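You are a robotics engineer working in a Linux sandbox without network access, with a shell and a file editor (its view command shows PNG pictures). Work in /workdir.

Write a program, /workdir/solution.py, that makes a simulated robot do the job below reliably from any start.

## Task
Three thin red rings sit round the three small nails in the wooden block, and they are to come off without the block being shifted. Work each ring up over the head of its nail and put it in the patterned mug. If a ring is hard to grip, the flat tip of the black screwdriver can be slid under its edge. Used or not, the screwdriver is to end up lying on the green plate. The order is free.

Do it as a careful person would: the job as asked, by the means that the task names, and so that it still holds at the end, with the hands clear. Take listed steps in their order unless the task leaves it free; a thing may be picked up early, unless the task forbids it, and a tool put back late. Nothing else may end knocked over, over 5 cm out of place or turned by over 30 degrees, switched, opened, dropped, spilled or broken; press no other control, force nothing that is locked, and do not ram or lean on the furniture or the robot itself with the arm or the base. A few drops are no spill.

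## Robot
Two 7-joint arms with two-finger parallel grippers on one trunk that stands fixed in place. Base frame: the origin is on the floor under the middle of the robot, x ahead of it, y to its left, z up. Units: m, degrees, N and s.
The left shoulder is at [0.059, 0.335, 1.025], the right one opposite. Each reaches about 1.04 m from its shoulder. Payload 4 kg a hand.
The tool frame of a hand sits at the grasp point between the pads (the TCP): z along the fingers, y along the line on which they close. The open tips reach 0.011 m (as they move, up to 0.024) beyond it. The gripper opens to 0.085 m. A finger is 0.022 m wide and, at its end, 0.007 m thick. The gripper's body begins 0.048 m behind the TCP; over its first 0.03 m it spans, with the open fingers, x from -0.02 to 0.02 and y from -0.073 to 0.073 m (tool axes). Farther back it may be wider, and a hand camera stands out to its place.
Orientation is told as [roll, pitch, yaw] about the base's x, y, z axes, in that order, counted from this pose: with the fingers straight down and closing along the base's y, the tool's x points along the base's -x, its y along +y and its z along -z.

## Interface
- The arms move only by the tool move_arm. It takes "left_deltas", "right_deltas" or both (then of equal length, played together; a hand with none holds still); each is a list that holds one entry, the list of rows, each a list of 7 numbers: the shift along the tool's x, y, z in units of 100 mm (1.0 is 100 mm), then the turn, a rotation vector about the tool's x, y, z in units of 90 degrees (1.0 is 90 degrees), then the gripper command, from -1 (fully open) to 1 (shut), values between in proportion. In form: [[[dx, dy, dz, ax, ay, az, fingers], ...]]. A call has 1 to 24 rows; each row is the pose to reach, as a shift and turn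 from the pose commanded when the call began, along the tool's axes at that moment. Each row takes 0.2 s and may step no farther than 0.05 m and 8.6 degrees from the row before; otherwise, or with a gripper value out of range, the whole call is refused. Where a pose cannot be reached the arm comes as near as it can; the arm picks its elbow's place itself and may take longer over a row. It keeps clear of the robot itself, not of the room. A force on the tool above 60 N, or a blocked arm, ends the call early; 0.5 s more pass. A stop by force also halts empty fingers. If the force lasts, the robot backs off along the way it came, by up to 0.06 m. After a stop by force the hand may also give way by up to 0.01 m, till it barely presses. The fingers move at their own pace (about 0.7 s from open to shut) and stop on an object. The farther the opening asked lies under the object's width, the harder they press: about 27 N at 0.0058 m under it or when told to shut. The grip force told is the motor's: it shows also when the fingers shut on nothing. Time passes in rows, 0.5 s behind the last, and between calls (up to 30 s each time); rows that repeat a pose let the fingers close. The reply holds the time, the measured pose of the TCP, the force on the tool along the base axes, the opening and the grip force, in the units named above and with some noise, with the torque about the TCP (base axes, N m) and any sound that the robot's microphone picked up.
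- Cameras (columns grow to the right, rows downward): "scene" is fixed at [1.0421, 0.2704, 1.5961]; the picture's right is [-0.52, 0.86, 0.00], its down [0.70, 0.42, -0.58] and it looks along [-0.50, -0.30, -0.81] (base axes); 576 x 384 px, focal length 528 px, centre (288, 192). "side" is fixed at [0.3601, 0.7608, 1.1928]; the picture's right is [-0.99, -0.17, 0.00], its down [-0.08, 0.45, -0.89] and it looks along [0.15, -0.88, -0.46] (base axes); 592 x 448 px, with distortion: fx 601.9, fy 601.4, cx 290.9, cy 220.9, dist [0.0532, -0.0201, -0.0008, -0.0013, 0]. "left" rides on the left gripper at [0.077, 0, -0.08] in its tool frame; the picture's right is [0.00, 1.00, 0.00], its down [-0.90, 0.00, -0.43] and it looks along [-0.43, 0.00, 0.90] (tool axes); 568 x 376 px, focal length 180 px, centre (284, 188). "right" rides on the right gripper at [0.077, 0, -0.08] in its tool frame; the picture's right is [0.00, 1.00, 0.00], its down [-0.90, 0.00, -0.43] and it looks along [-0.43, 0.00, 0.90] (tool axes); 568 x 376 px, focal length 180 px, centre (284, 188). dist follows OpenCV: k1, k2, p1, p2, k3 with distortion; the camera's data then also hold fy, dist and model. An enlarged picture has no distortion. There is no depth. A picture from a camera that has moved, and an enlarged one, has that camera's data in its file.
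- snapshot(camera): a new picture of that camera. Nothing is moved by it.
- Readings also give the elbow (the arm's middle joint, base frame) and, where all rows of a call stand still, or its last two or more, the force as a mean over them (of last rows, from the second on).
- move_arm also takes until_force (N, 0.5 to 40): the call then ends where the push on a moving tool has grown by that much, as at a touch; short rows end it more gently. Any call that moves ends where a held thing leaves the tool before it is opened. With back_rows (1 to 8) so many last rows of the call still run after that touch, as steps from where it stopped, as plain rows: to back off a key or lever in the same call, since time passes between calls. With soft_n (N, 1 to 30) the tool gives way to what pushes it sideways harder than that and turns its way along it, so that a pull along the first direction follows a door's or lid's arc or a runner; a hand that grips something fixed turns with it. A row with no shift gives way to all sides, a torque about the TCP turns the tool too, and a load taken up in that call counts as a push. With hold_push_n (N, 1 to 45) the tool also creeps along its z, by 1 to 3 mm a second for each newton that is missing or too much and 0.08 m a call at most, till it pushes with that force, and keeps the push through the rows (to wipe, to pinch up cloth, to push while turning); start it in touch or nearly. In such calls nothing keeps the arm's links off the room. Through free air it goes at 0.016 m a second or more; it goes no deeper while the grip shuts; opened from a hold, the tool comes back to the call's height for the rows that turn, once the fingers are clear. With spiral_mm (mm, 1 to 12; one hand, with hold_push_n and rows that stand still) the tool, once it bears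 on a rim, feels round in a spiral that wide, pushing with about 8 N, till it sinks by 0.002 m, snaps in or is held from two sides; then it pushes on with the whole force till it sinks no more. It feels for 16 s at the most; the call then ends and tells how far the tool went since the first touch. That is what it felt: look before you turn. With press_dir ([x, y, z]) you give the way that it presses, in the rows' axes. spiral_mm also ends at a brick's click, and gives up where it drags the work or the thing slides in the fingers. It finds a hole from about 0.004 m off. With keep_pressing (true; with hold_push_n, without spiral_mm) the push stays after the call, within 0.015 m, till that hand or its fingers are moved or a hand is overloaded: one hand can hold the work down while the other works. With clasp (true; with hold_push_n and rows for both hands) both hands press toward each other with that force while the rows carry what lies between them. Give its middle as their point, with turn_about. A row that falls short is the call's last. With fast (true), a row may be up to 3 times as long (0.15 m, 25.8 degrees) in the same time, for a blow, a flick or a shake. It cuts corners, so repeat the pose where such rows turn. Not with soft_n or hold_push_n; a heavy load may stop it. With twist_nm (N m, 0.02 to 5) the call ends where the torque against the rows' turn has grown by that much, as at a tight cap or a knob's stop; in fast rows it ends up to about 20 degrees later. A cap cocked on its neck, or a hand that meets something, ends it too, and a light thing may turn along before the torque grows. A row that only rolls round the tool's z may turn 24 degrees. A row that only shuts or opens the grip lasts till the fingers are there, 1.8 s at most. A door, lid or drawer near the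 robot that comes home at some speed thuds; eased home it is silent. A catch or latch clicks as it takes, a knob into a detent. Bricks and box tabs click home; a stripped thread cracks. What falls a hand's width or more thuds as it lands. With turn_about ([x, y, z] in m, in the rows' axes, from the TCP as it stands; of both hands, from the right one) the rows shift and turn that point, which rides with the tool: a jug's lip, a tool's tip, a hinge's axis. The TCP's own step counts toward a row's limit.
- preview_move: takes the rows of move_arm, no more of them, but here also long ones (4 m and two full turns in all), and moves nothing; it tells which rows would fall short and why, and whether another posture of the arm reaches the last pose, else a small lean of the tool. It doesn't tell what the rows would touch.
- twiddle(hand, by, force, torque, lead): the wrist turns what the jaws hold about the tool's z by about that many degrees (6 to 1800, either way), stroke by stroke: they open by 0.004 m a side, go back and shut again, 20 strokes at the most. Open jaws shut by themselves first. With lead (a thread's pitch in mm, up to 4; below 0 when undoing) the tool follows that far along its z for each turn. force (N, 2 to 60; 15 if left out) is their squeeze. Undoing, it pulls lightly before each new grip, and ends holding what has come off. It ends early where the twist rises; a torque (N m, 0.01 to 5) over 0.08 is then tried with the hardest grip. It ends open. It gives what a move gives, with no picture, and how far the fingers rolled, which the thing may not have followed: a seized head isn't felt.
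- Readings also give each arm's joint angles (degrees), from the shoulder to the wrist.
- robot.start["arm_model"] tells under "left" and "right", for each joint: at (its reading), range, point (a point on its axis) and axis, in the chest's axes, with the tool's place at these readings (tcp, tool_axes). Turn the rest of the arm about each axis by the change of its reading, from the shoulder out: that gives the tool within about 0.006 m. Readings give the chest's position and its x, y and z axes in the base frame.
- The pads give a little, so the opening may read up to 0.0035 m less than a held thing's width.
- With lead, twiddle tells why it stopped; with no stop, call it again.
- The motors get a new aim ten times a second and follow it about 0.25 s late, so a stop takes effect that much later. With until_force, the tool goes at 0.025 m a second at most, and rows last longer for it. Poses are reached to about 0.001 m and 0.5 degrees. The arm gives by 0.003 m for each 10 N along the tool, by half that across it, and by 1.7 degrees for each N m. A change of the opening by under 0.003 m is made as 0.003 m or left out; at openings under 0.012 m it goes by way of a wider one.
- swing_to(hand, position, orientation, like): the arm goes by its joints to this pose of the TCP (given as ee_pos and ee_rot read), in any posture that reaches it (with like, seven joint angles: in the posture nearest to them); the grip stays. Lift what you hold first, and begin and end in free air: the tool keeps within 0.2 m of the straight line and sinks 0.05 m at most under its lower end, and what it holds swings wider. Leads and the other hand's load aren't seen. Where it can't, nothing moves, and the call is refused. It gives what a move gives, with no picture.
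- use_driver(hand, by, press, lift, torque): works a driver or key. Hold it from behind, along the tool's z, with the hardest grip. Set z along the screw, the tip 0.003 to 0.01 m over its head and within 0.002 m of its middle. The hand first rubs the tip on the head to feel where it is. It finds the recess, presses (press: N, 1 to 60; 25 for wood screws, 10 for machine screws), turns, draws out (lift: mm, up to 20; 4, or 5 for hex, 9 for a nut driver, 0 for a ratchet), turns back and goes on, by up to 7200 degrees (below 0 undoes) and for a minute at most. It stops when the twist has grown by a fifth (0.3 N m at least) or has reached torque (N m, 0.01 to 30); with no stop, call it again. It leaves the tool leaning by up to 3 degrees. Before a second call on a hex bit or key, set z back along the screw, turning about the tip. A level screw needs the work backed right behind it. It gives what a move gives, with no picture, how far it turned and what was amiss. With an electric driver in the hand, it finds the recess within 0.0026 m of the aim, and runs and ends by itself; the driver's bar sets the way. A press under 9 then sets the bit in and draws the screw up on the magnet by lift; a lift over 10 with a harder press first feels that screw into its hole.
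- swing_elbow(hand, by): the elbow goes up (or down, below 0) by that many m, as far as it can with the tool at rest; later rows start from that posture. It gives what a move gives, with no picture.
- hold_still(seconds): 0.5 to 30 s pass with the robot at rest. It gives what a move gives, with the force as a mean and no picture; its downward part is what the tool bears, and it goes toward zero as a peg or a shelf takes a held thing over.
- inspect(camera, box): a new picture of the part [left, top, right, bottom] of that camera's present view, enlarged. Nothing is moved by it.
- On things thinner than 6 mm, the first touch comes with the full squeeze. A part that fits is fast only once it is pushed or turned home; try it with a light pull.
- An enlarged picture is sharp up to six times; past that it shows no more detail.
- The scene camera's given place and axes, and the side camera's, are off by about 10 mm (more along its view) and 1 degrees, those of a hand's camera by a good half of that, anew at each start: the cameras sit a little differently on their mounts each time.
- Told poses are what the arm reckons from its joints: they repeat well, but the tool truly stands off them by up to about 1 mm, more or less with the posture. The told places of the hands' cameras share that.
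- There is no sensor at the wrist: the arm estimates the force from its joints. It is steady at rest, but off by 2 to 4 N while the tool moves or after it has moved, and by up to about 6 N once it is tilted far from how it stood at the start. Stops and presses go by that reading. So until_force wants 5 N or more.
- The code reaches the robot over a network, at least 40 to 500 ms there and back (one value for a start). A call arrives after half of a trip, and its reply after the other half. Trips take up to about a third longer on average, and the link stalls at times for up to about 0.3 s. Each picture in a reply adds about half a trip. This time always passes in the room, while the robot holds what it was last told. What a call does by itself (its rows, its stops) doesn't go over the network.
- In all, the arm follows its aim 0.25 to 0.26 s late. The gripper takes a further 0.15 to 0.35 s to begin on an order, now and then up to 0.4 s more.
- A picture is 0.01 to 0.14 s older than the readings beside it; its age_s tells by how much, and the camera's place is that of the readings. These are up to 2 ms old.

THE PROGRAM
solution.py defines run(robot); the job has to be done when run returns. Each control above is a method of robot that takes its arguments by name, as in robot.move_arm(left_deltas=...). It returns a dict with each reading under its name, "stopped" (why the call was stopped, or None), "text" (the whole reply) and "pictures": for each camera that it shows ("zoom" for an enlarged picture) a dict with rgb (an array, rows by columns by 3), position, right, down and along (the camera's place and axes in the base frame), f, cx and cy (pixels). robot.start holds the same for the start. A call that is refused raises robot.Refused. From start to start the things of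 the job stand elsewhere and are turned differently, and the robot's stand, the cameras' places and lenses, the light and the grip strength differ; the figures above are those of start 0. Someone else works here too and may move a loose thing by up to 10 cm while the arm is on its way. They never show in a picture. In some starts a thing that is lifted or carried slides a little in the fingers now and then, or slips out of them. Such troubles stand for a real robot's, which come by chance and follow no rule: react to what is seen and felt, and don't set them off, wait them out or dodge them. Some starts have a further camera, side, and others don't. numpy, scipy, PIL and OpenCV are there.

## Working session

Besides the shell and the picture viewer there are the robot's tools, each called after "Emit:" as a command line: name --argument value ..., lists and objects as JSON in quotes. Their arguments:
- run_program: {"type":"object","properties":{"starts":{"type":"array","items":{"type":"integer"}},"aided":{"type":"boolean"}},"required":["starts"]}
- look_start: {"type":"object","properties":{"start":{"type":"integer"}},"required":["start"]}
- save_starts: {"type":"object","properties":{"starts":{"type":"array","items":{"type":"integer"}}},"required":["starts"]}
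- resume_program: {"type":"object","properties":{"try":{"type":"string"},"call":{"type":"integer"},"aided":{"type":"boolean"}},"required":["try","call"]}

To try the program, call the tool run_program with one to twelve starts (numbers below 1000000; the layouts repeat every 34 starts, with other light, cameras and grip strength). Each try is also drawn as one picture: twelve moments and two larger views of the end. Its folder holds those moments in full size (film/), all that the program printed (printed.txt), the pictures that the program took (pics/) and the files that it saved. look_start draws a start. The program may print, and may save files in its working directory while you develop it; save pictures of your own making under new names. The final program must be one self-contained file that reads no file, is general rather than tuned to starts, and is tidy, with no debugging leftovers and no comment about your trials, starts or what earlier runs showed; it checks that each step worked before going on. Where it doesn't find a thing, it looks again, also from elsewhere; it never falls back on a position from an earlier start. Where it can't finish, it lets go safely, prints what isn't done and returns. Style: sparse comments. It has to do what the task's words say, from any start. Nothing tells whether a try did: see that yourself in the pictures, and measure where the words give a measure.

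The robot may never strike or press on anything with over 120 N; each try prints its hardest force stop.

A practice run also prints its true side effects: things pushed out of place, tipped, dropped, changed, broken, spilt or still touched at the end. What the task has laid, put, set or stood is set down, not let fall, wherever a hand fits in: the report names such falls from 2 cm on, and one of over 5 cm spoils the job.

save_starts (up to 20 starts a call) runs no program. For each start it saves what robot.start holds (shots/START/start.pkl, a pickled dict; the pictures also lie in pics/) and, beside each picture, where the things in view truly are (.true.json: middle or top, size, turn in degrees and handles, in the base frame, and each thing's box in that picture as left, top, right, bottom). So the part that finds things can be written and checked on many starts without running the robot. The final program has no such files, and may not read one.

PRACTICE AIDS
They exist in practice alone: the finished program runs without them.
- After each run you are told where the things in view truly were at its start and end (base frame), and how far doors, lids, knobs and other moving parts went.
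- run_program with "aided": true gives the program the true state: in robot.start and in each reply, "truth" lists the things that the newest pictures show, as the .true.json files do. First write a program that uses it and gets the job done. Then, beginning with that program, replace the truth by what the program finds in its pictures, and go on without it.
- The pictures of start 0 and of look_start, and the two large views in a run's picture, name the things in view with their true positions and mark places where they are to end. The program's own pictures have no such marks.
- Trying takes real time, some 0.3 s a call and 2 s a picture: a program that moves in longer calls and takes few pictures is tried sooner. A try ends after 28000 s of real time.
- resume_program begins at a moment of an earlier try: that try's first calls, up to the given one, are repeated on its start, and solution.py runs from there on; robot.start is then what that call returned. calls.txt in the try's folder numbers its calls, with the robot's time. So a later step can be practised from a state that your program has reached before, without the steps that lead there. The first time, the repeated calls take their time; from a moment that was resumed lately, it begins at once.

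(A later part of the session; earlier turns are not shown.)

```bash
cd /workdir && cat src/e_job.py; cat src/z_dev.py
```

```text
class Job:
    def __init__(self, robot):
        self.robot = robot
        self.arms = [Arm(robot, name) for name in ("left", "right")]
        self.bench = Bench()
        self.held = None
        self.doubted = np.zeros(3)
        self.row_whole = True
        self.delivered = 0

    def take_stock(self):
        """Rough places of all the things, from the views that the robot has at hand."""
        bench = self.bench
        for shift in ((0, 0, 0), (0, 0, 0), (0.08, -0.12, 0), (-0.16, 0, 0), (0, 0.24, 0)):
            for arm in self.arms:
                if any(shift) and arm.can_follow([shifted(arm.pose, shift)]):
                    arm.move([shifted(arm.pose, shift)])
            views = [arm.look() for arm in self.arms] + [self.scene_view()]
            rows = [row for row in map(find_ring_row, views) if row is not None]
            if rows:
                break
        else:
            raise Setback("the rings on the block were not found")
        bench.set_block(min(rows, key=lambda row: sum(norm(row[1] - other[1]) for other in rows)))
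        for kind in (PLATE, MUG, DRIVER):
            near = at_height(bench.spot(BLOCK), bench.table + kind.height)
            bench.places[kind] = Fit(likely_places(kind, views, near)[0])

    def scene_view(self):
        return View(self.robot.snapshot(camera="scene")["pictures"]["scene"])

    def use_arm_for(self, *points):
        """Take the arm that is nearest to these points, with the other one out of its way."""
        usable = [arm for arm in self.arms if arm.fix is not None or self.row_whole]
        self.arm = min(usable, key=lambda arm: max(apart(points, arm.shoulder)) + min(0.1 * arm.balks, 0.25))
        self.park(self.arms[self.arm is self.arms[0]])
        if self.arm.fix is None:
            self.calibrate()

    def park(self, arm):
        self.rise(arm)
        if apart(arm.pose.p, arm.shoulder + [0.36, 0, 0]) > 0.04 or arm.pose.p[2] < self.bench.table + 0.37:
            with suppress(Setback):
                arm.move(self.bench.rest_plan(arm))

    def rise(self, arm):
        if arm.pose.p[2] < self.bench.cruise - 0.005:
            ways = [backed_to(arm.pose, self.bench.cruise)], [raised_to(arm.pose, self.bench.cruise)]
            arm.move(min(ways, key=arm.effort), 0.02)

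    def go(self, poses):
        self.arm.move(self.bench.transit(self.arm, poses), 0.025 if self.arm.load else 0.04)
        self.arm.check_load()

    def calibrate(self):
        """Find how the hand camera really sits, from four views of the three rings."""
        arm, bench = self.arm, self.bench
        views = [self.see_ring_row()]
        rings = bench.nails() + UP * RING_H / 2
        azimuth = heading(rings[1] - arm.shoulder)
        way = -np.sign(arm.roll) * arm.roll_sign
        first = arm.twist(arm.pose) + azimuth + way * max(abs(arm.roll) - 135, 0)
        for k in range(3):
            if not bench.places[MUG].support:
                self.scan(MUG)
            # The lean swings against the yaw, so that each view tilts the hand in another way.
            stance = (first + 70 * k * way, *(18 * turn(azimuth - 60 * (k - 1) * way)[:2, 0]))
            self.go(bench.vantage(arm, rings[1], rings[1, 2] + 0.11, stance))
            views.append(arm.look(rings[1], NAIL_PITCH + 0.05))
        fix = None
        for search in (0.03, 0.005):
            sightings = []
            for view, (index, ring) in product([View(v.picture, fix) for v in views], enumerate(rings)):
                fit = find_ring(view, ring, search)
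                if fit and fit.support > 0.6:
                    sightings.append((view, view.project(fit.p), index))
            if len(sightings) < 9:
                raise Setback("too few rings were seen to calibrate the hand camera")
            fix, rings, miss = solve_mount(sightings, rings)
        if miss > 0.002:
            raise Setback("the views of the rings disagree")
        arm.fix = fix
        bench.set_block(rings)
        bench.rings = [Fit(p, None) for p in rings]

    def see_ring_row(self):
        for _ in self.outlooks(self.bench.spot(BLOCK)):
            view = self.arm.look(self.bench.spot(BLOCK), 0.22)
            row = find_ring_row(view)
            if row is not None:
                self.bench.set_block(row)
                return view
        raise Setback("the three rings were not seen from above")

    def outlooks(self, point):
        """Move the hand camera high over a point, then over places around the block."""
        bench, arm = self.bench, self.arm
        self.rise(arm)
        around = bench.spot(BLOCK) + 0.17 * spokes(4) @ bench.frame(BLOCK).R.T
        for target in [point] + sorted(around, key=lambda p: apart(p, point)):
            try:
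                poses = bench.vantage(arm, target, bench.table + 0.27)
            except NoWay:
                continue
            self.go(poses)
            yield

    def sight(self, kind):
        """Look where a thing was and, unless it is plainly there, as far as someone may have moved it."""
        near, fits = self.bench.spot(kind), []
        for search in (0.02, 0.13):
            if not fits or fits[0].support < 0.7:
                fits += filter(None, [kind.find(self.arm.look(near, kind.radius + search + 0.01), near, search)])
        if fits:
            self.bench.places[kind] = fits[-1] if fits[-1].support > fits[0].support + 0.05 else fits[0]
        return bool(fits)

    def scan(self, kind):
        """Look for a thing where it was, then all over the table, without moving."""
        bench = self.bench
        if self.sight(kind):
            return True
        near = at_height(bench.spot(BLOCK), bench.table + kind.height)
        for p in likely_places(kind, [self.arm.look(), self.scene_view()], near):
            fit = kind.find(self.arm.look(p, kind.radius + 0.05), p, 0.04)
            if fit:
                bench.places[kind] = fit
                return True
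        return False

    def locate(self, kind):
        if not any(self.scan(kind) for _ in self.outlooks(self.bench.spot(kind))):
            raise Setback(f"the {kind.name} was not found")

    def track(self, kind):
        """Find a thing again; tell whether it was seen without moving the hand."""
        if self.sight(kind):
            return True
        self.locate(kind)
        return False

    def confirm(self, kind, seen):
        """Break off if a thing is missed at close range, unless that very place was checked since."""
        spot = self.bench.spot(kind)
        if not seen and apart(spot, self.doubted) > 0.008:
            self.doubted = spot
            raise Setback(f"the {kind.name} is no longer where it was")

    def check_block(self):
        known = self.bench.places[BLOCK]
        if self.sight(BLOCK) and apart(known.p, self.bench.spot(BLOCK)) < 0.008:
            self.bench.places[BLOCK] = known

    def close_in(self, plan, look, slack=0.012):
        """Hover as `plan` says until what `look` sees from there no longer changes the plan."""
        arm, seen = self.arm, False
        for attempt in range(5):
            *way, hover, last = plan()
            if seen and norm(hover.p - arm.pose.p) < slack and angle_between(hover.R, arm.pose.R) < 12:
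                return hover, last
            self.go(way + [hover])
            seen = attempt > 2 or look()
        raise Setback("the hand did not settle over its goal")

    def put_driver_on_plate(self):
        bench = self.bench
        if not self.arm.load:
            self.use_arm_for(bench.spot(DRIVER), bench.spot(PLATE))
            if self.driver_is_on_plate():
                return
            self.pick_driver()
        self.lay_driver()
        if not self.driver_is_on_plate():
            raise Setback("the screwdriver does not lie well on the plate")

    def driver_is_on_plate(self):
        self.locate(DRIVER)
        self.track(PLATE)
        return self.bench.driver_on_plate()

    def pick_driver(self):
        arm, bench = self.arm, self.bench
        self.sight(MUG)
        arm.set_fingers(DRIVER_OPEN)

        def look():
            self.check_block()
            return self.track(DRIVER)

        hover, grasp = self.close_in(lambda: bench.driver_plan(arm), look)
        arm.move([hover])
        if arm.move([backed(grasp, 0.008)], 0.005, guard=8):
            raise Setback("the fingers met something on the way to the handle")
        if arm.feel(backed(grasp, -0.001), 0.002, 6):
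            arm.move([backed(arm.pose, 0.0025)])
        arm.set_fingers(0.0)
        if not 0.026 < arm.width < 0.039:
            raise Setback("the handle is not between the fingers")
        grip, R = bench.frame(DRIVER)
        self.confirm(DRIVER, driver_slide(arm.look(), grip, heading(R[:, 0])) < 0.018)
        x = arm.pose.R.T @ R[:, 0] * [1, 0, 1]
        x, y = x / norm(x), np.array([0, -np.sign(x[0]), 0])
        arm.load = DRIVER.name
        self.held = Pose((grip - arm.pose.p) @ arm.pose.R * [1, 0, 1], np.column_stack([x, y, np.cross(x, y)]))
        arm.move([backed(arm.pose, 0.04)], 0.008)
        arm.check_load()

    def lay_driver(self):
        arm, bench = self.arm, self.bench
        _, ready = self.close_in(lambda: bench.plate_plan(arm, self.held), lambda: self.track(PLATE), 0.018)
        if not arm.feel(ready, 0.004, 6):
            arm.feel(shifted(ready, -0.015 * UP), 0.0015, 5)
        arm.check_load()
        self.let_go(DRIVER_OPEN)
        self.rise(arm)

    def let_go(self, opening):
        arm = self.arm
        if arm.load == DRIVER.name:
            self.bench.places[DRIVER] = Fit(placed(self.held.p, arm.pose), heading(arm.pose.R @ self.held.R[:, 0]))
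        arm.set_fingers(opening)
        arm.load = None

    def put_rings_in_mug(self):
        bench = self.bench
        while True:
            if not self.arm.load:
                self.use_arm_for(*[ring.p for ring in bench.rings] or [bench.spot(BLOCK)], bench.spot(MUG))
                if not bench.rings and not self.search_rings():
                    return
                self.pick_ring()
            self.drop_ring()

    def see_ring(self, near):
        view = self.arm.look(near, 0.04)
        by_block = self.bench.off_block(near) < 0.03
        return find_ring(view, near, 0.015) or by_block and find_cocked_ring(view, near, 0.015)

    def search_rings(self):
        """Look for rings outside the mug: all round while one is missing, else just over the block."""
        arm, bench = self.arm, self.bench
        for _ in islice(self.outlooks(bench.spot(BLOCK)), 1 if self.delivered >= 3 else None):
            self.check_block()
            self.sight(MUG)
            view, mouth = arm.look(), bench.spot(MUG)
            for pixel, width in view.red_blobs():
                p = bench.ring_place(view, pixel)
                in_mug = apart(view.onto(pixel, mouth[2]), mouth) < MUG_R
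                sized = 0.4 < width * view.grain(p) / (2 * RING_R) < 1.8
                if sized and not in_mug and apart(p, bench.spot(BLOCK)) < 0.45:
                    ring = self.see_ring(p)
                    if ring and all(apart(ring.p, other.p) > 0.006 for other in bench.rings):
                        bench.rings.append(ring)
            if bench.rings:
                return True
        return False

    def pick_ring(self):
        arm, bench = self.arm, self.bench
        ring, *bench.rings = sorted(bench.rings, key=lambda fit: apart(fit.p, bench.spot(MUG)))
        arm.set_fingers(RING_OPEN)

        def look():
            nonlocal ring
            ring = self.see_ring(ring.p)
            if not ring:
                raise Setback("the ring is not where it was")
            return True

        _, ready = self.close_in(lambda: bench.ring_plan(arm, ring), look)
        arm.move([shifted(ready, 0.035 * UP)], 0.02)
        if arm.move([ready], 0.005, guard=8):
            raise Setback("the fingers met something on the way to the ring")
        if not arm.feel(shifted(ready, -0.02 * UP), 0.001, 5, due=0.015):
            raise Setback("the fingers found no surface under the ring")
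        arm.move([shifted(arm.pose, 0.001 * UP)])
        arm.set_fingers(RING_GRIP)
        if not RING_GRIP + 0.002 < arm.width < 2 * RING_R + 0.003:
            raise Setback("the ring is not between the fingers")
        arm.load, self.row_whole = "ring", False
        self.work_over_head(ring)

    def off_nail(self, ring):
        """How far the gripped ring has to go to be centred on the nail that it lies round."""
        if ring.yaw is not None or min(apart(self.bench.nails(), ring.p)) > RING_R:
            return np.zeros(3)
        view = self.arm.look(ring.p + UP * NAIL_H / 2, 0.03)
        gripped = find_ring(view, ring.p + UP * RING_RIDE, 0.005) or ring
        head = find_nail_head(view, ring.p + UP * (NAIL_H - RING_H / 2), 0.008)
        return np.zeros(3) if head is None else at_height(head - gripped.p, 0.0)

    def work_over_head(self, ring):
        """Lift the ring, centred on its nail; if it catches, lay it back."""
        arm, start, centring = self.arm, self.arm.pose, self.off_nail(ring)
        arm.move([shifted(start, 0.003 * UP), shifted(start, centring + 0.007 * UP)], 0.002)
        if arm.move([shifted(start, centring + 0.034 * UP)], 0.003, guard=6):
            arm.feel(shifted(start, centring), 0.003, 8)
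            self.let_go(RING_OPEN)
            raise Setback("the ring caught on the nail's head")
        arm.check_load()

    def confirm_mug(self):
        mouth = self.bench.spot(MUG)
        self.confirm(MUG, find_mug(self.arm.look(mouth, MUG_R + 0.02), mouth, 0.003, least=0.2))

    def drop_ring(self):
        arm, bench = self.arm, self.bench
        self.rise(arm)
        _, ready = self.close_in(lambda: bench.mug_plan(arm), lambda: self.track(MUG))
        arm.move([ready], 0.012)
        self.confirm_mug()
        arm.feel(shifted(ready, -0.043 * UP), 0.003, 5)
        if arm.pose.p[2] > ready.p[2] - 0.03:
            raise Setback("the fingers did not get into the mug")
        self.confirm_mug()
        arm.check_load()
        arm.set_fingers(RING_RELEASE)
        arm.set_fingers(RING_GRIP)
        if arm.grips():
            raise Setback("the ring stayed between the fingers")
        arm.load = None
        self.delivered += 1
        arm.move([ready], 0.008)
        self.rise(arm)

    def recover(self):
        """After a setback: unless the hand still has its load, free it and get it clear."""
        arm = self.arm
        if not (arm.load and arm.grips()):
            self.bench.rings = []
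            self.let_go(arm.width + 0.008 if arm.opening <= RING_GRIP else arm.opening)
            self.rise(arm)

    def set_down(self):
        """Lower whatever is still in the hand until it rests, and leave it."""
        arm = self.arm
        if arm.load:
            with suppress(Setback):
                arm.feel(raised_to(arm.pose, self.bench.table), 0.004, 5)
            self.let_go(arm.width + 0.008)
            self.rise(arm)

    def persist(self, step, tries):
        troubles = (Setback, self.robot.Refused)
        for _ in range(tries):
            try:
                step()
                return True
            except troubles as setback:
                print(f"Setback: {setback}.")
                self.arm.balks += isinstance(setback, NoWay)
                with suppress(*troubles):
                    self.recover()
        with suppress(*troubles):
            self.set_down()
        return False


def run(robot):
    job = Job(robot)
    if not job.persist(job.take_stock, 2):
        print("Not done: the rings are still on their nails, and the screwdriver is not on the plate.")
        return
    job.persist(job.put_driver_on_plate, 10)
    cleared = job.persist(job.put_rings_in_mug, 20)
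    laid = job.persist(job.put_driver_on_plate, 5)
    job.persist(lambda: job.park(job.arm), 2)
    if not cleared:
        print(f"Not done: only {job.delivered} of the three rings were put in the mug.")
    elif job.delivered < 3:
        print("Not sure: a ring slipped and was not found again. It may have fallen into the mug.")
    if not laid:
        print("Not done: the screwdriver is not known to lie on the plate.")


# ---- development hook (not part of the final program) ----
import pickle as _pickle, time as _time, sys as _sys
_LOG = []
_TRUTH_FOR = ()
import builtins as _b
_F = None
def print(*a, **k):
    global _F
    if _F is None: _F = open("log.txt", "w")
    _b.print(*a, **k, file=_F, flush=True)
    if a and isinstance(a[0], str) and a[0][:1].isupper(): _b.print(f"[{_P.n}]", a[0][:150])
class _Proxy:
    def __init__(s, robot):
        s._r = robot; s.n = 0; s.truth = None; s.last = {t['name']: t for t in robot.start.get('truth') or []}
    def __getattr__(s, k):
        v = getattr(s._r, k)
        if k in ("start", "Refused"): return v
        def call(**kw):
            r = v(**kw); s.n += 1
            if r.get("truth"):
                s.truth = r["truth"]
                for t in s.truth:
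                    if t["name"] in ("mug", "plate", "flat screwdriver", "blocking with nails", "kettle"):
                        o = s.last.get(t["name"], t)
                        if apart(o["centre"], t["centre"]) > 0.004 and (t["name"] != "flat screwdriver" or abs(t["centre"][2] - o["centre"][2]) < 0.002 and t["centre"][2] < 0.69):
                            print(f"MOVED t={r.get('time')} {t['name']} {o['centre']} {o['yaw']} -> {t['centre']} {t['yaw']}")
                        s.last[t["name"]] = t
            if k == "move_arm":
                n = "left" if "left_deltas" in kw else "right"
                print(f"  [{s.n}] t={r['time']} {n[0]} rows={len(kw[n+'_deltas'][0])} g={kw.get('until_force')} p={r[n+'_ee_pos']} r={r[n+'_ee_rot']} F={r[n+'_wrist_force']} w={r[n+'_grip_width']} f={r[n+'_finger_force']} j7={r[n+'_joint angles'][6]}"
                      + (f" STOP {r['stopped'].replace('the force on the tool changed by as much as was asked', 'touch').split(';')[0]}" if r["stopped"] else "") + (" TEXT " + " ".join(l for l in r["text"].splitlines() if "sound" in l.lower() or "heard" in l.lower()) if "sound" in r["text"].lower() or "heard" in r["text"].lower() else ""))
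            elif k == "preview_move":
                if "every row is in" not in r["text"]: print(f"  [{s.n}] preview {r['text'][:500]!r}")
            return r
        return call
def _wrap(name):
    f = globals()[name]
    def g(view, near, search, **kw):
        t = _time.process_time(); out = f(view, near, search, **kw)
        tr = ""
        key = {"find_ring": "hose washer", "find_cocked_ring": "hose washer", "find_mug": "mug", "find_plate": "plate", "find_driver": "flat screwdriver", "find_block": "blocking with nails"}.get(name)
        true = None
        if _P.truth and key and out is not None:
            c = [np.array(t_["centre"]) + {"mug": -0.016, "flat screwdriver": -0.06}.get(key, 0) * turn(t_.get("yaw") or 0)[:, 0] for t_ in _P.truth if t_["name"] == key]
            if c:
                true = min(c, key=lambda p: apart(p, out.p)); tr = f" ERR {np.round((out.p - true)[:2] * 1000, 1)}"
        o = None if out is None else np.round(out, 4) if name == "find_nail_head" else f"{np.round(out.p, 4)} yaw={out.yaw or 0:.1f} gr={out.growth*1000:.1f} sup={out.support:.2f}"
        if _sys._getframe(1).f_code.co_name != "calibrate" or out is None: print(f"  [{_P.n}] {name} s={search} -> {o}{tr} ({_time.process_time()-t:.1f}s)")
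        _LOG.append(dict(n=_P.n, name=name, picture=view.picture, eye=view.eye, axes=view.axes, hidden=view.hidden, near=near, search=search, truth=_P.truth, out=None if out is None else tuple(out)))
        if _P.truth and name in _TRUTH_FOR:
            for t_ in _P.truth:
                if t_["name"] == key:
                    p = np.array(t_["centre"]) + {"mug": -0.016, "flat screwdriver": -0.06}.get(key, 0) * turn(t_.get("yaw") or 0)[:, 0]
                    if np.abs(p - near)[:2].max() < search: return Fit(at_height(p, near[2]), t_.get("yaw") or 0, 0, 1)
            return None
        return out
    globals()[name] = g
    return g
for _n in ("find_ring", "find_cocked_ring", "find_nail_head", "find_mug", "find_plate", "find_driver", "find_block"): _wrap(_n)
BLOCK, PLATE, MUG, DRIVER = (k._replace(find=globals()[k.find.__name__]) for k in (BLOCK, PLATE, MUG, DRIVER))
_ds = driver_slide
def driver_slide(view, grip, yaw):
    out = _ds(view, grip, yaw); print(f"  [{_P.n}] driver_slide {out:.4f}")
    _pickle.dump([dict(n=_P.n, name="grip", picture=view.picture, eye=view.eye, axes=view.axes, hidden=view.hidden, near=grip, yaw=yaw, search=0, truth=_P.truth, out=None)], open("grip.pkl", "wb"))
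    return out
_solve = solve_mount
def solve_mount(s, r):
    out = _solve(s, r); print("  mount", len(s), np.round(out[0][:3] * 1000, 1), np.round(np.degrees(out[0][3:]), 2), "rings", np.round(out[1], 4).tolist(), "miss", round(out[2] * 1000, 2)); return out
def _trace(cls, names):
    for n in names:
        def mk(n, f):
            def g(self, *a, **k):
                t = _time.process_time()
                if cls is Job: print(f"{n} {[getattr(x, 'name', '') for x in a]}")
                out = f(self, *a, **k)
                if cls is Bench: print(f"  {n}: {np.round(out[-1].p, 4)} stance {np.round(stance_of(out[-1].R))} ({_time.process_time()-t:.1f}s)")
                return out
            return g
        setattr(cls, n, mk(n, getattr(cls, n)))
_trace(Job, ["calibrate", "locate", "pick_driver", "lay_driver", "pick_ring", "drop_ring", "search_rings", "recover", "set_down"])
_trace(Bench, ["rest_plan", "vantage", "ring_plan", "mug_plan", "driver_plan", "plate_plan"])
_run = run
def run(robot):
    global _P
    _P = _Proxy(robot); _P.truth = robot.start.get("truth")
    try:
        _run(_P)
    finally:
        _pickle.dump(_LOG, open("finds.pkl", "wb"))
```

```bash
cd /workdir && cat src/b_vision.py
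```

```text
class View:
    """A picture with its camera; `fix` (shift, rotation vector) corrects the told camera pose."""

    def __init__(self, picture, fix=None, hand=()):
        self.picture = picture
        self.f = picture["f"]
        self.centre = np.array([picture["cx"], picture["cy"]]) - 0.5
        self.eye, self.axes = camera_pose(picture, np.zeros(6) if fix is None else fix)
        rgb = np.asarray(picture["rgb"], np.float32)
        r, g, b = cv2.split(np.log(cv2.GaussianBlur(rgb, (0, 0), 0.7) + 8))
        self.light = (r + g + b) / 3
        self.red = np.minimum(r - 2 * g + b, r - g - 0.2)
        self.green = g - r
        self.grey = b - r
        self.black = 4.5 * self.grey - 5 * self.green - self.light
        self.hidden = np.zeros(r.shape, np.uint8)
        for part in hand:
            corners = np.clip(self.project(part), -2e4, 2e4).astype(np.int32)
            cv2.fillConvexPoly(self.hidden, cv2.convexHull(corners), 1)

    def project(self, points):
        local = (points - self.eye) @ self.axes
        return self.centre + self.f * local[..., :2] / np.maximum(local[..., 2:], 1e-3)

    def ray(self, pixel):
        return np.append((pixel - self.centre) / self.f, 1.0)

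    def onto(self, pixel, z):
        return hit_level(self.eye, self.axes @ self.ray(pixel), z)

    def grain(self, point):
        """The size of a pixel at this point."""
        return max((point - self.eye) @ self.axes[:, 2], 0.02) / self.f

    def sample(self, field, points, blur=0.0):
        """A field's values at a 2-D array of points; NaN where they are not in sight."""
        sigma = min(blur / self.grain(points.reshape(-1, 3).mean(axis=0)), 4.0)
        if sigma > 0.4:
            field = cv2.GaussianBlur(field, (0, 0), sigma)
        field = np.where(self.hidden, np.nan, field).astype(np.float32)
        return cv2.remap(field, self.project(points).astype(np.float32), None, cv2.INTER_LINEAR,
                         borderMode=cv2.BORDER_CONSTANT, borderValue=np.nan)

    def red_blobs(self):
        """Centre and width, in pixels, of each red patch."""
        mask = ((self.red > 0.08) & (self.hidden == 0)).astype(np.uint8)
        mask = cv2.morphologyEx(mask, cv2.MORPH_CLOSE, np.ones((3, 3), np.uint8))
        blobs = []
        for contour in cv2.findContours(mask, cv2.RETR_EXTERNAL, cv2.CHAIN_APPROX_NONE)[0]:
            centre, radius = cv2.minEnclosingCircle(contour)
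            if len(contour) >= 8:
                blobs.append((np.array(centre), 2 * radius + 1))
        return blobs


def camera_pose(picture, fix):
    axes = np.column_stack([picture["right"], picture["down"], picture["along"]])
    eye = np.asarray(picture["position"]) + axes @ fix[:3]
    return eye, axes @ Rotation.from_rotvec(fix[3:]).as_matrix()


def hit_level(eye, direction, z):
    return eye + direction * (z - eye[2]) / min(direction[2], -1e-3)


def circle(radius, n=32, thickness=0.0):
    return Outline(radius * spokes(n), spokes(n), thickness)


def block_outline():
    normals = np.repeat(spokes(4).round(), [6, 14, 6, 14], axis=0)
    along = np.concatenate([np.linspace(-0.9, 0.9, n) for n in (6, 14, 6, 14)])
    points = normals + np.cross(UP, normals) * along[:, None]
    return Outline(points * [BLOCK_L / 2, BLOCK_W / 2, 0], normals, BLOCK_H)


class Grid:
    """A level patch of a view, on which the contrast between pairs of offsets is scored."""

    def __init__(self, view, field, centre, half, margin, step):
        self.step, self.pad = step, int(np.ceil(margin / step)) + 1
        n = int(np.ceil(half / step))
        ticks = np.arange(-n - self.pad, n + self.pad + 1) * step
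        x, y = np.meshgrid(ticks, ticks, indexing="ij")
        points = centre + np.stack([x, y, 0 * x], axis=-1)
        self.values = view.sample(field, points, blur=step / 2)
        self.points = points[self.pad:-self.pad, self.pad:-self.pad]

    def at(self, offset):
        i, j = np.rint(offset[:2] / self.step).astype(int) + self.pad
        return self.values[i:i + len(self.points), j:j + len(self.points)]

    def contrast(self, high, low, full, either_way=False):
        """Mean of high minus low, with `full` contrast counting 1 and unseen pairs 0."""
        total = 0.0
        for a, b in zip(high, low):
            d = np.clip((self.at(a) - self.at(b)) / full, -1, 1)
            total = total + np.where(d == d, np.abs(d) if either_way else d, 0)
        return total / len(high)

    def edge(self, outline, gap, full, yaw=0.0):
        inner, outer = ((outline.points + d * outline.normals) @ turn(yaw).T for d in (-gap, gap))
        return self.contrast(inner, outer, full)

    def best(self, score):
        index = np.unravel_index(np.argmax(score), score.shape)
        return self.points[index], score[index]


def fit_outline(view, field, outline, p, reach, least, yaw=0.0):
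    """Snap an outline to the edge where the field falls off outward by at least `least`."""
    p = np.array(p, float)
    step = max(reach / 12, view.grain(p) / 2)
    growth = 0.0
    for shrink in (1.0, 1.0, 0.6):
        n = max(int(reach * shrink / step), 3) + 3
        arms, normals = outline.points @ turn(yaw).T, outline.normals @ turn(yaw).T
        # The far half of a slab's silhouette is its top edge, the near half its foot.
        lift = np.outer(np.sign(np.sum(normals * (p + arms - view.eye), axis=1)) * outline.thickness / 2, UP)
        steps = np.arange(-n, n + 1) * step
        rays = (p + arms + lift)[:, None] + normals[:, None] * (growth + steps)[:, None]
        values = view.sample(field, rays, blur=step / 2)
        fall = np.nan_to_num(values[:, :-4] - values[:, 4:])
        peak = np.clip(fall.argmax(axis=1), 1, fall.shape[1] - 2)
        before, top, after = (fall[np.arange(len(fall)), peak + k] for k in (-1, 0, 1))
        between = np.clip((after - before) / np.maximum(4 * top - 2 * (before + after), 1e-6), -1, 1)
        offsets = growth + steps[peak + 2] + between * step
        seen = (top > least) & (before != 0) & (after != 0)
        if seen.sum() < 8:
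            return Fit(p, yaw, growth, 0.0)
        lever = np.cross(arms, normals)[:, 2]
        design = np.column_stack([normals[:, :2], lever / 0.05, np.ones(len(arms))])
        tolerance = max(reach / 6, view.grain(p))
        weights = seen.astype(float)
        for scale in (4, 2, 1, 1, 0.5, 0.5):
            lhs = design.T * weights
            change = np.linalg.solve(lhs @ design + np.diag([0.01, 0.01, 0.01, 1]), lhs @ offsets)
            misfit = offsets - design @ change
            weights = seen / (1 + (misfit / (scale * tolerance)) ** 2) ** 2
        p[:2] += change[:2]
        yaw += np.degrees(change[2] / 0.05)
        growth = change[3]
    return Fit(p, yaw, growth, np.mean(seen & (np.abs(misfit) < tolerance)))


def edge_directions(view, *patch):
    """A grid of complex numbers: twice the angle of the local slope, with a size near 1 at a sharp edge."""
    power, square = 0.04 ** 2, 0j
    for field in (view.light, 2 * view.green, 2 * view.grey):
        grid = Grid(view, field, *patch)
        dx, dy = np.gradient(grid.values)
        slope = np.nan_to_num(dx + 1j * dy)
        power, square = power + np.abs(slope) ** 2, square + slope ** 2
    grid.values = (gaussian_filter(square, 0.8) / gaussian_filter(power, 0.8)).astype(np.complex64)
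    return grid


def find_ring_row(view):
    """Three evenly spaced rings in a level line; their known spacing gives the distance."""
    best, row = 0.08, None
    for trio in combinations(sorted(view.red_blobs(), key=lambda b: -b[1])[:20], 3):
        rays = np.array([view.onto(pixel, view.eye[2] - 1) - view.eye for pixel, _ in trio])
        order = np.argsort(norm(rays - rays.mean(axis=0), axis=1))[[1, 0, 2]]
        rays, widths = rays[order], np.array([width for _, width in trio])[order]
        length = max(norm(rays[2] - rays[0]), 1e-6)
        points = view.eye + rays * 2 * NAIL_PITCH / length
        sizes = widths * [view.grain(p) for p in points] / (2 * RING_R)
        error = norm(rays[1] - (rays[0] + rays[2]) / 2) / length
        if error < best and 0.6 < sizes.min() and sizes.max() < 1.6:
            best, row = error, points
    return row


def find_ring(view, near, search):
    step = max(0.0006, search / 40)
    grid = Grid(view, view.red, near, search, RING_R + 0.004, step)
    score = grid.edge(circle(RING_R, 24), 0.0025, 0.5) - 0.1 * apart(grid.points, near) / search
    fit = fit_outline(view, view.red, circle(RING_R, 40, RING_H), grid.best(score)[0], 0.003, 0.08)
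    return fit._replace(yaw=None) if fit.support > 0.45 and abs(fit.growth) < 0.003 else None


def find_cocked_ring(view, near, search):
    """A ring that leans or hangs shows as a red streak; the yaw is that of its level diameter."""
    grid = Grid(view, view.red, near + UP * RING_R, search + RING_R, 0, 0.0005)
    points = grid.points[grid.at(np.zeros(2)) > 0.08]
    if len(points) < 200:
        return None
    axes = np.linalg.eigh(np.cov(points.T))[1]
    low, high = np.percentile(points @ axes, [0.5, 99.5], axis=0)
    if not 0.8 < (high - low)[2] / (2 * RING_R) < 1.25:
        return None
    return Fit(at_height(axes @ (low + high) / 2, near[2]), heading(axes[:, 2]))


def find_nail_head(view, near, search):
    grid = Grid(view, view.grey, near, search, HEAD_R + 0.002, 0.0004)
    p, score = grid.best(grid.edge(circle(HEAD_R, 24), 0.0012, 0.4))
    fit = fit_outline(view, view.grey, circle(HEAD_R, 24, 0.001), p, 0.0015, 0.08)
    return fit.p if score > 0.35 and fit.support > 0.5 and abs(fit.growth) < 0.001 else None


def block_scores(view, near, search, step):
    grid = Grid(view, -view.grey, near, search, 0.16, step)
    return grid, np.max([grid.edge(block_outline(), 0.012, 0.4, yaw) for yaw in range(0, 180, 6)], axis=0)


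def find_block(view, near, search):
    grid = Grid(view, -view.grey, near, search, 0.16, 0.004)
    p, _, yaw = max((grid.best(grid.edge(block_outline(), 0.012, 0.4, yaw)) + (yaw,)
                     for yaw in range(0, 180, 4)), key=lambda found: found[1])
    fit = fit_outline(view, -view.grey, block_outline(), p - UP * BLOCK_H / 2, 0.018, 0.12, yaw)
    good = fit.support > 0.5 and abs(fit.growth) < 0.004
    return fit._replace(p=at_height(fit.p, near[2])) if good else None


def plate_scores(view, near, search, step):
    grid = Grid(view, view.green, near, search, PLATE_R + 0.01, step)
    return grid, grid.edge(circle(PLATE_R), 0.008, 0.2)


def find_plate(view, near, search):
    grid, score = plate_scores(view, near, search, 0.004)
    fit = fit_outline(view, view.green, circle(PLATE_R, 60), grid.best(score)[0], 0.012, 0.05)
    return fit if fit.support > 0.35 and abs(fit.growth) < 0.007 else None


def mug_scores(view, near, search, step):
    grid = Grid(view, view.light, near, search, MUG_R + 0.008, step)
    rim = spokes(24) * (MUG_R + MUG_BORE) / 2
    score = 0.6 * grid.contrast(rim, spokes(24) * 0.025, 0.3)
    score += 0.2 * grid.contrast(rim, spokes(24) * 0.012, 0.6)
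    score += 0.2 * grid.contrast(rim, spokes(24) * (MUG_R + 0.005), 0.15)
    return grid, score


def rim_scores(view, near, search, step):
    edges = edge_directions(view, near, search, MUG_R, step)
    return edges, sum(edges.at(radius * spoke) * np.complex64(complex(spoke[0], -spoke[1]) ** 2)
                      for spoke in spokes(48) for radius in (MUG_BORE, MUG_R)).real / 96


def find_mug(view, near, search, least=0.3):
    grid, hollow = mug_scores(view, near, search, 0.0015)
    p, _ = grid.best(hollow + rim_scores(view, near, search, 0.0015)[1])
    grid, rim = rim_scores(view, p, 0.004, 0.0005)
    p, support = grid.best(rim)
    return Fit(p, support=support) if support > least else None


def driver_matches(view, near, search, step, yaws):
    """For each yaw, the score of a black handle with sharp sides and butt, and a thin shaft in line."""
    patch = near, search, DRIVER_TIP, step
    edges, black = edge_directions(view, *patch), Grid(view, view.black, *patch)
    on_handle, on_shaft = np.linspace(-0.036, 0.05, 9), np.linspace(0.068, 0.158, 8)

    def row(x, y):
        return np.column_stack(np.broadcast_arrays(x, y, 0.0)) @ turn(yaw).T

    def across(points):
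        return -(sum(map(edges.at, points)) * np.complex64(np.exp(-2j * np.radians(yaw)))).real / len(points)

    for yaw in yaws:
        # Seen at a slant, a round thing covers more of the level plane.
        slant = np.abs((near - view.eye) @ turn(yaw)) / (view.eye - near)[2]
        sides = np.hypot(1, slant[1]) * np.array([-1, 1])
        handle = [across(row(on_handle, side * np.interp(on_handle, *HANDLE_PROFILE))) for side in sides]
        shaft = [across(row(on_shaft, side * 0.0028)) for side in sides]
        butt = -across(row(HANDLE_PROFILE[0][0] - 0.009 * slant[0], [-0.006, 0, 0.006]))
        body = [black.contrast(row(on_handle[:7:2], side * 0.009), row(on_handle[:7:2], side * 0.022), 0.5)
                for side in sides]
        neck = [black.contrast(row([0.04, 0.052], 0), row([0.072, 0.085], side * 0.011), 0.5) for side in sides]
        border = black.contrast(row(on_shaft[1::2], -0.008), row(on_shaft[1::2], 0.008), 0.8, True)
        yield edges, (0.25 * np.minimum(*handle) + 0.3 * np.minimum(*shaft) + 0.14 * butt
                      + 0.06 * sum(body) + 0.19 * np.minimum(*neck) - 0.12 * border)


def driver_scores(view, near, search, step):
    grids, scores = zip(*driver_matches(view, near, search, step, range(0, 360, 6)))
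    return grids[0], np.max(scores, axis=0)


def find_driver(view, near, search):
    p, yaw = near, 0.0
    for reach, step, turns in ((search, 0.002, np.arange(-180, 180, 3)), (0.015, 0.001, np.arange(-4, 4.5, 0.5))):
        found = [grid.best(score) for grid, score in driver_matches(view, p, reach, step, yaw + turns)]
        index = np.argmax([score for _, score in found])
        (p, score), yaw = found[index], yaw + turns[index]
    from_above = apart(view.eye, p) < 0.9 * (view.eye - p)[2]
    return Fit(p, yaw, 0.0, score) if score > 0.58 and from_above else None


def driver_slide(view, grip, yaw):
    """How far a gripped screwdriver lies, along itself, from where it is taken to be."""
    grid, score = next(driver_matches(view, grip, 0.1, 0.002, [yaw]))
    aside = np.abs((grid.points - grip) @ turn(yaw)[:, 1]) > 0.006
    return apart(grid.best(score - aside)[0], grip)


BLOCK = Kind("block", BLOCK_H, 0.15, block_scores, find_block)
PLATE = Kind("plate", PLATE_H, PLATE_R, plate_scores, find_plate)
MUG = Kind("mug", MUG_H, MUG_R, mug_scores, find_mug)
DRIVER = Kind("screwdriver", HANDLE_R, DRIVER_TIP, driver_scores, find_driver)


def likely_places(kind, views, near, search=0.48, count=3):
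    """Where several views agree on a thing, best first."""
    step, total = 0.004, 0.0
    for view in views:
        grid, score = kind.scores(view, near, search, step)
        score = np.maximum(score, 0).astype(np.float32) ** 2
        total = total + cv2.dilate(score, np.ones((7, 7), np.uint8))
    total = cv2.GaussianBlur(total, (0, 0), 2) / (1 + (apart(grid.points, near) / 0.35) ** 2)
    places = []
    for _ in range(count):
        places.append(grid.best(total)[0])
        total[apart(grid.points, places[-1]) < 0.07] = 0
    return places


def solve_mount(sightings, rings):
    """The correction to a hand camera's pose, and the rings' places, from (view, pixel, ring) triples."""
    def places(x):
        return np.column_stack([x[7:].reshape(-1, 2), np.full(len(rings), x[6])])

    def residuals(x):
        points = places(x)
        misses = [x[:6] / 0.012, [(apart(points[0], points[2]) - 2 * NAIL_PITCH) / 0.001]]
        for view, pixel, index in sightings:
            eye, axes = camera_pose(view.picture, x[:6])
            local = (points[index] - eye) @ axes
            misses.append((local - view.ray(pixel) * local[2])[:2] / 0.0004)
        return np.concatenate(misses)

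    result = least_squares(residuals, np.r_[np.zeros(6), rings[0, 2], rings[:, :2].ravel()], x_scale=0.01)
    return result.x[:6], places(result.x), 0.0004 * np.abs(result.fun[7:]).max()
```

```bash
cd /workdir && cat lg.sh; ./lg.sh 023_start72 0 100 230
```

```text
#!/bin/bash
# lg.sh run from to : compact log between call numbers
awk -v a=$2 -v b=$3 '{ if (match($0,/^  \[[0-9]+\]/)) n=substr($0,4,RLENGTH-4)+0; if (n>=a && n<=b) print }' /workdir/runs/$1/log.txt | sed 's/ rows=[0-9]*//; s/g=None //; s/XXXX//; s/ yaw=-\?0.0//; s/ ([0-9.]*s)$//; s/stopped in row//; s/([a-z]* hand)//' | awk '!(/preview/ && p){print} {p=/preview/}' | cut -c1-${4:-140}
  rest_plan: [0.3939 0.3336 1.0434] stance [60.  0.  0.]
  [5] t=7.9 l p=[0.3942, 0.3334, 1.0435] r=[0.2, 0.1, 60.1] F=[1.5, -1.1, 0.3] w=0.0851 f=0.0 j7=122.9
calibrate []
  vantage: [ 0.3917 -0.3224  0.9284] stance [40.  0.  0.]
  [7] t=11.0 r p=[0.3917, -0.3223, 0.9282] r=[-0.1, 0.0, 40.0] F=[1.8, -2.1, 0.2] w=0.0851 f=0.1 j7=-136.1
  [9] find_mug s=0.02 -> [ 0.7013 -0.4928  0.7444] gr=0.0 sup=0.70 ERR [ 1.3 -6.3]
  vantage: [ 0.3759 -0.3543  0.8642] stance [40.  8. 16.]
  [11] t=13.2 r p=[0.3754, -0.3545, 0.8643] r=[7.6, -16.3, 38.8] F=[0.7, -0.2, 0.7] w=0.0851 f=0.0 j7=-91.7
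  vantage: [ 0.333  -0.309   0.8642] stance [100.   8.   0.]
  [14] t=16.2 r p=[0.333, -0.309, 0.8642] r=[-8.1, 1.4, 100.1] F=[2.8, -1.5, -0.2] w=0.0851 f=0.1 j7=-88.4
  vantage: [ 0.3114 -0.3379  0.8642] stance [-180.    0.   -8.]
  [17] t=19.8 r p=[0.3116, -0.3381, 0.8641] r=[8.2, 0.0, -180.0] F=[1.4, -0.6, 0.9] w=0.0851 f=0.1 j7=-26.5
  mount 12 [-2.9  0.5  6.8] [-0.1   0.37  0.24] rings [[0.3606, -0.2712, 0.7477], [0.36, -0.3515, 0.7477], [0.3595, -0.4313, 0.7477]] miss 0.18
  mount 12 [-2.9  0.5  6.8] [-0.09  0.36  0.25] rings [[0.3606, -0.2712, 0.7477], [0.36, -0.3514, 0.7477], [0.3595, -0.4313, 0.7477]] miss 0.18
locate ['screwdriver']
  vantage: [ 0.2414 -0.3557  0.9269] stance [-100.    0.    0.]
  [20] t=24.0 r p=[0.2418, -0.3556, 0.9271] r=[0.0, 0.1, -100.1] F=[2.9, -2.2, 0.7] w=0.0851 f=0.0 j7=93.0
  [21] find_driver s=0.02 -> [ 0.2533 -0.3103  0.6727] yaw=-103.0 gr=0.0 sup=0.73 ERR [-0.2 -1. ]
  [22] find_plate s=0.02 -> [ 0.364  -0.6717  0.6789] gr=0.5 sup=0.58 ERR [-3.   0.3]
  [23] find_plate s=0.13 -> [ 0.3635 -0.6713  0.6789] gr=0.7 sup=0.58 ERR [-3.5  0.7]
pick_driver []
  [24] find_mug s=0.02 -> None
  [25] find_mug s=0.13 -> None
  [26] t=27.6 r p=[0.2416, -0.3553, 0.9268] r=[-0.1, 0.1, -100.2] F=[2.8, -2.0, 0.7] w=0.0464 f=0.0 j7=92.7
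  driver_plan: [ 0.2508 -0.3209  0.6836] stance [-103.   10.   44.]
  [28] t=30.4 r p=[0.2193, -0.4576, 0.8241] r=[-0.1, 45.0, -102.9] F=[1.4, -0.7, 2.8] w=0.0464 f=0.0 j7=169.0
  [29] find_block s=0.02 -> [ 0.3577 -0.3489  0.7459] yaw=89.9 gr=-1.5 sup=0.85 ERR [-2.3  1.1]
  [30] find_driver s=0.02 -> [ 0.2523 -0.3083  0.6727] yaw=-102.5 gr=0.0 sup=0.79 ERR [-1.2  1. ]
  driver_plan: [ 0.2502 -0.3177  0.6842] stance [-102.    9.   39.]
  [32] t=32.8 r p=[0.2245, -0.4322, 0.8239] r=[-0.2, 39.8, -102.5] F=[2.7, -1.5, 3.3] w=0.0464 f=0.0 j7=163.0
  [33] find_block s=0.02 -> [ 0.3582 -0.3529  0.7459] yaw=90.0 gr=-1.7 sup=0.82 ERR [-1.8 -2.9]
  [34] find_driver s=0.02 -> [ 0.2533 -0.3093  0.6727] yaw=-103.0 gr=0.0 sup=0.80 ERR [-0.2 -0. ]
  driver_plan: [ 0.2511 -0.3187  0.6842] stance [-103.    9.   39.]
  [36] t=35.3 r p=[0.2253, -0.4336, 0.8241] r=[0.2, 40.3, -102.9] F=[2.3, -1.2, 2.4] w=0.0464 f=0.1 j7=162.9
MOVED t=40.5 flat screwdriver [0.241, -0.368, 0.673] -102.0 -> [0.233, -0.294, 0.673] -102.0
  [37] t=40.5 r g=8 p=[0.2418, -0.3612, 0.7361] r=[0.1, 40.4, -102.8] F=[1.4, -1.5, 1.8] w=0.0461 f=0.1 j7=152.1
MOVED t=44.0 flat screwdriver [0.233, -0.294, 0.673] -102.0 -> [0.232, -0.281, 0.673] -102.0
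  [38] t=44.0 r g=8 p=[0.2495, -0.3247, 0.6918] r=[-0.1, 39.6, -103.3] F=[1.6, -1.9, 3.2] w=0.0464 f=0.6 j7=150.8 STOP  12 : touch
Setback: the fingers met something on the way to the handle.
recover []
  [39] t=45.2 r p=[0.2493, -0.3249, 0.6918] r=[-0.2, 39.8, -103.4] F=[2.7, -2.5, 4.8] w=0.0464 f=0.5 j7=150.8
  [40] t=47.6 r p=[0.2242, -0.4314, 0.8243] r=[0.0, 39.5, -103.3] F=[1.6, -1.2, 0.9] w=0.0464 f=0.0 j7=149.6
locate ['screwdriver']
  vantage: [ 0.2758 -0.3483  0.9269] stance [-60.   0.   0.]
  [42] t=50.4 r p=[0.2759, -0.3489, 0.9269] r=[0.0, -0.2, -59.9] F=[1.9, -0.4, 0.4] w=0.0461 f=0.2 j7=129.9
  [43] find_driver s=0.02 -> None
  [44] find_driver s=0.13 -> [ 0.2473 -0.2223  0.6727] yaw=-103.5 gr=0.0 sup=0.86 ERR [ 2.8 -0. ]
  [45] find_plate s=0.02 -> [ 0.3625 -0.6729  0.6789] gr=1.1 sup=0.55 ERR [-4.5 -0.9]
  [46] find_plate s=0.13 -> [ 0.3622 -0.6726  0.6789] gr=1.2 sup=0.55 ERR [-4.8 -0.6]
pick_driver []
  [47] find_mug s=0.02 -> None
  [48] find_mug s=0.13 -> None
  [49] t=55.4 r p=[0.2759, -0.3489, 0.9268] r=[0.1, -0.1, -59.9] F=[2.2, -0.6, 0.2] w=0.0464 f=0.1 j7=130.0
  driver_plan: [ 0.2471 -0.22    0.6853] stance [-104.    1.  -10.]
  [51] t=58.9 r p=[0.2454, -0.1943, 0.8237] r=[3.1, -10.2, -104.2] F=[1.5, -2.4, 0.3] w=0.0464 f=0.1 j7=3.9
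  [52] find_block s=0.02 -> [ 0.3582 -0.3517  0.7459] yaw=89.7 gr=-1.3 sup=0.53 ERR [-1.8 -1.7]
  [53] find_block s=0.13 -> None
  [54] find_driver s=0.02 -> [ 0.2443 -0.2253  0.6727] yaw=-103.5 gr=0.0 sup=0.80 ERR [-0.2 -3. ]
  driver_plan: [ 0.2447 -0.2235  0.6838] stance [-104.   -2.  -10.]
  [56] t=61.8 r p=[0.251, -0.1988, 0.8241] r=[-0.1, -9.4, -103.6] F=[0.7, -1.0, 1.0] w=0.0464 f=0.2 j7=12.0
  [57] t=67.0 r g=8 p=[0.246, -0.2197, 0.7115] r=[0.0, -10.2, -103.6] F=[1.0, -0.5, 0.9] w=0.0464 f=0.0 j7=-2.2
  [58] t=68.3 r g=8 p=[0.2453, -0.2222, 0.6911] r=[-0.1, -10.2, -103.1] F=[1.1, -1.1, 0.7] w=0.0461 f=0.1 j7=-1.8
  [59] t=69.9 r g=6 p=[0.2434, -0.2235, 0.6831] r=[0.1, -9.9, -103.5] F=[0.1, -1.3, 0.0] w=0.0464 f=0.1 j7=-1.6
  [60] t=71.5 r p=[0.2435, -0.2235, 0.6833] r=[0.1, -9.9, -103.5] F=[0.7, -0.7, 0.3] w=0.0337 f=27.4 j7=-1.5
  [61] driver_slide 0.0045
  [62] t=73.5 r p=[0.2459, -0.2174, 0.7234] r=[0.1, -9.8, -103.5] F=[1.3, -0.5, -2.0] w=0.0337 f=28.2 j7=-1.7
lay_driver []
  [63] preview 'right hand would fall short: row 2, 3, 4, 5, 6, 7, 8, 9 (row 2: joint 4 at its end (1 is at the shoulder); short by 0.046 m and 0.0 degrees; another posture of the arm reaches the last pose)'
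Setback: the right arm has no clear way.
recover []
lay_driver []
  [75] preview 'right hand would fall short: row 2, 3, 4, 5, 6, 7, 8, 9 (row 2: joint 4 at its end (1 is at the shoulder); short by 0.046 m and 0.0 degrees; another posture of the arm reaches the last pose)'
Setback: the right arm has no clear way.
recover []
lay_driver []
  [87] preview 'right hand would fall short: row 2, 3, 4, 5, 6, 7, 8, 9 (row 2: joint 4 at its end (1 is at the shoulder); short by 0.046 m and 0.0 degrees; another posture of the arm reaches the last pose)'
Setback: the right arm has no clear way.
recover []
lay_driver []
  [99] preview 'right hand would fall short: row 2, 3, 4, 5, 6, 7, 8, 9 (row 2: joint 4 at its end (1 is at the shoulder); short by 0.046 m and 0.0 degrees; another posture of the arm reaches the last pose)'
```

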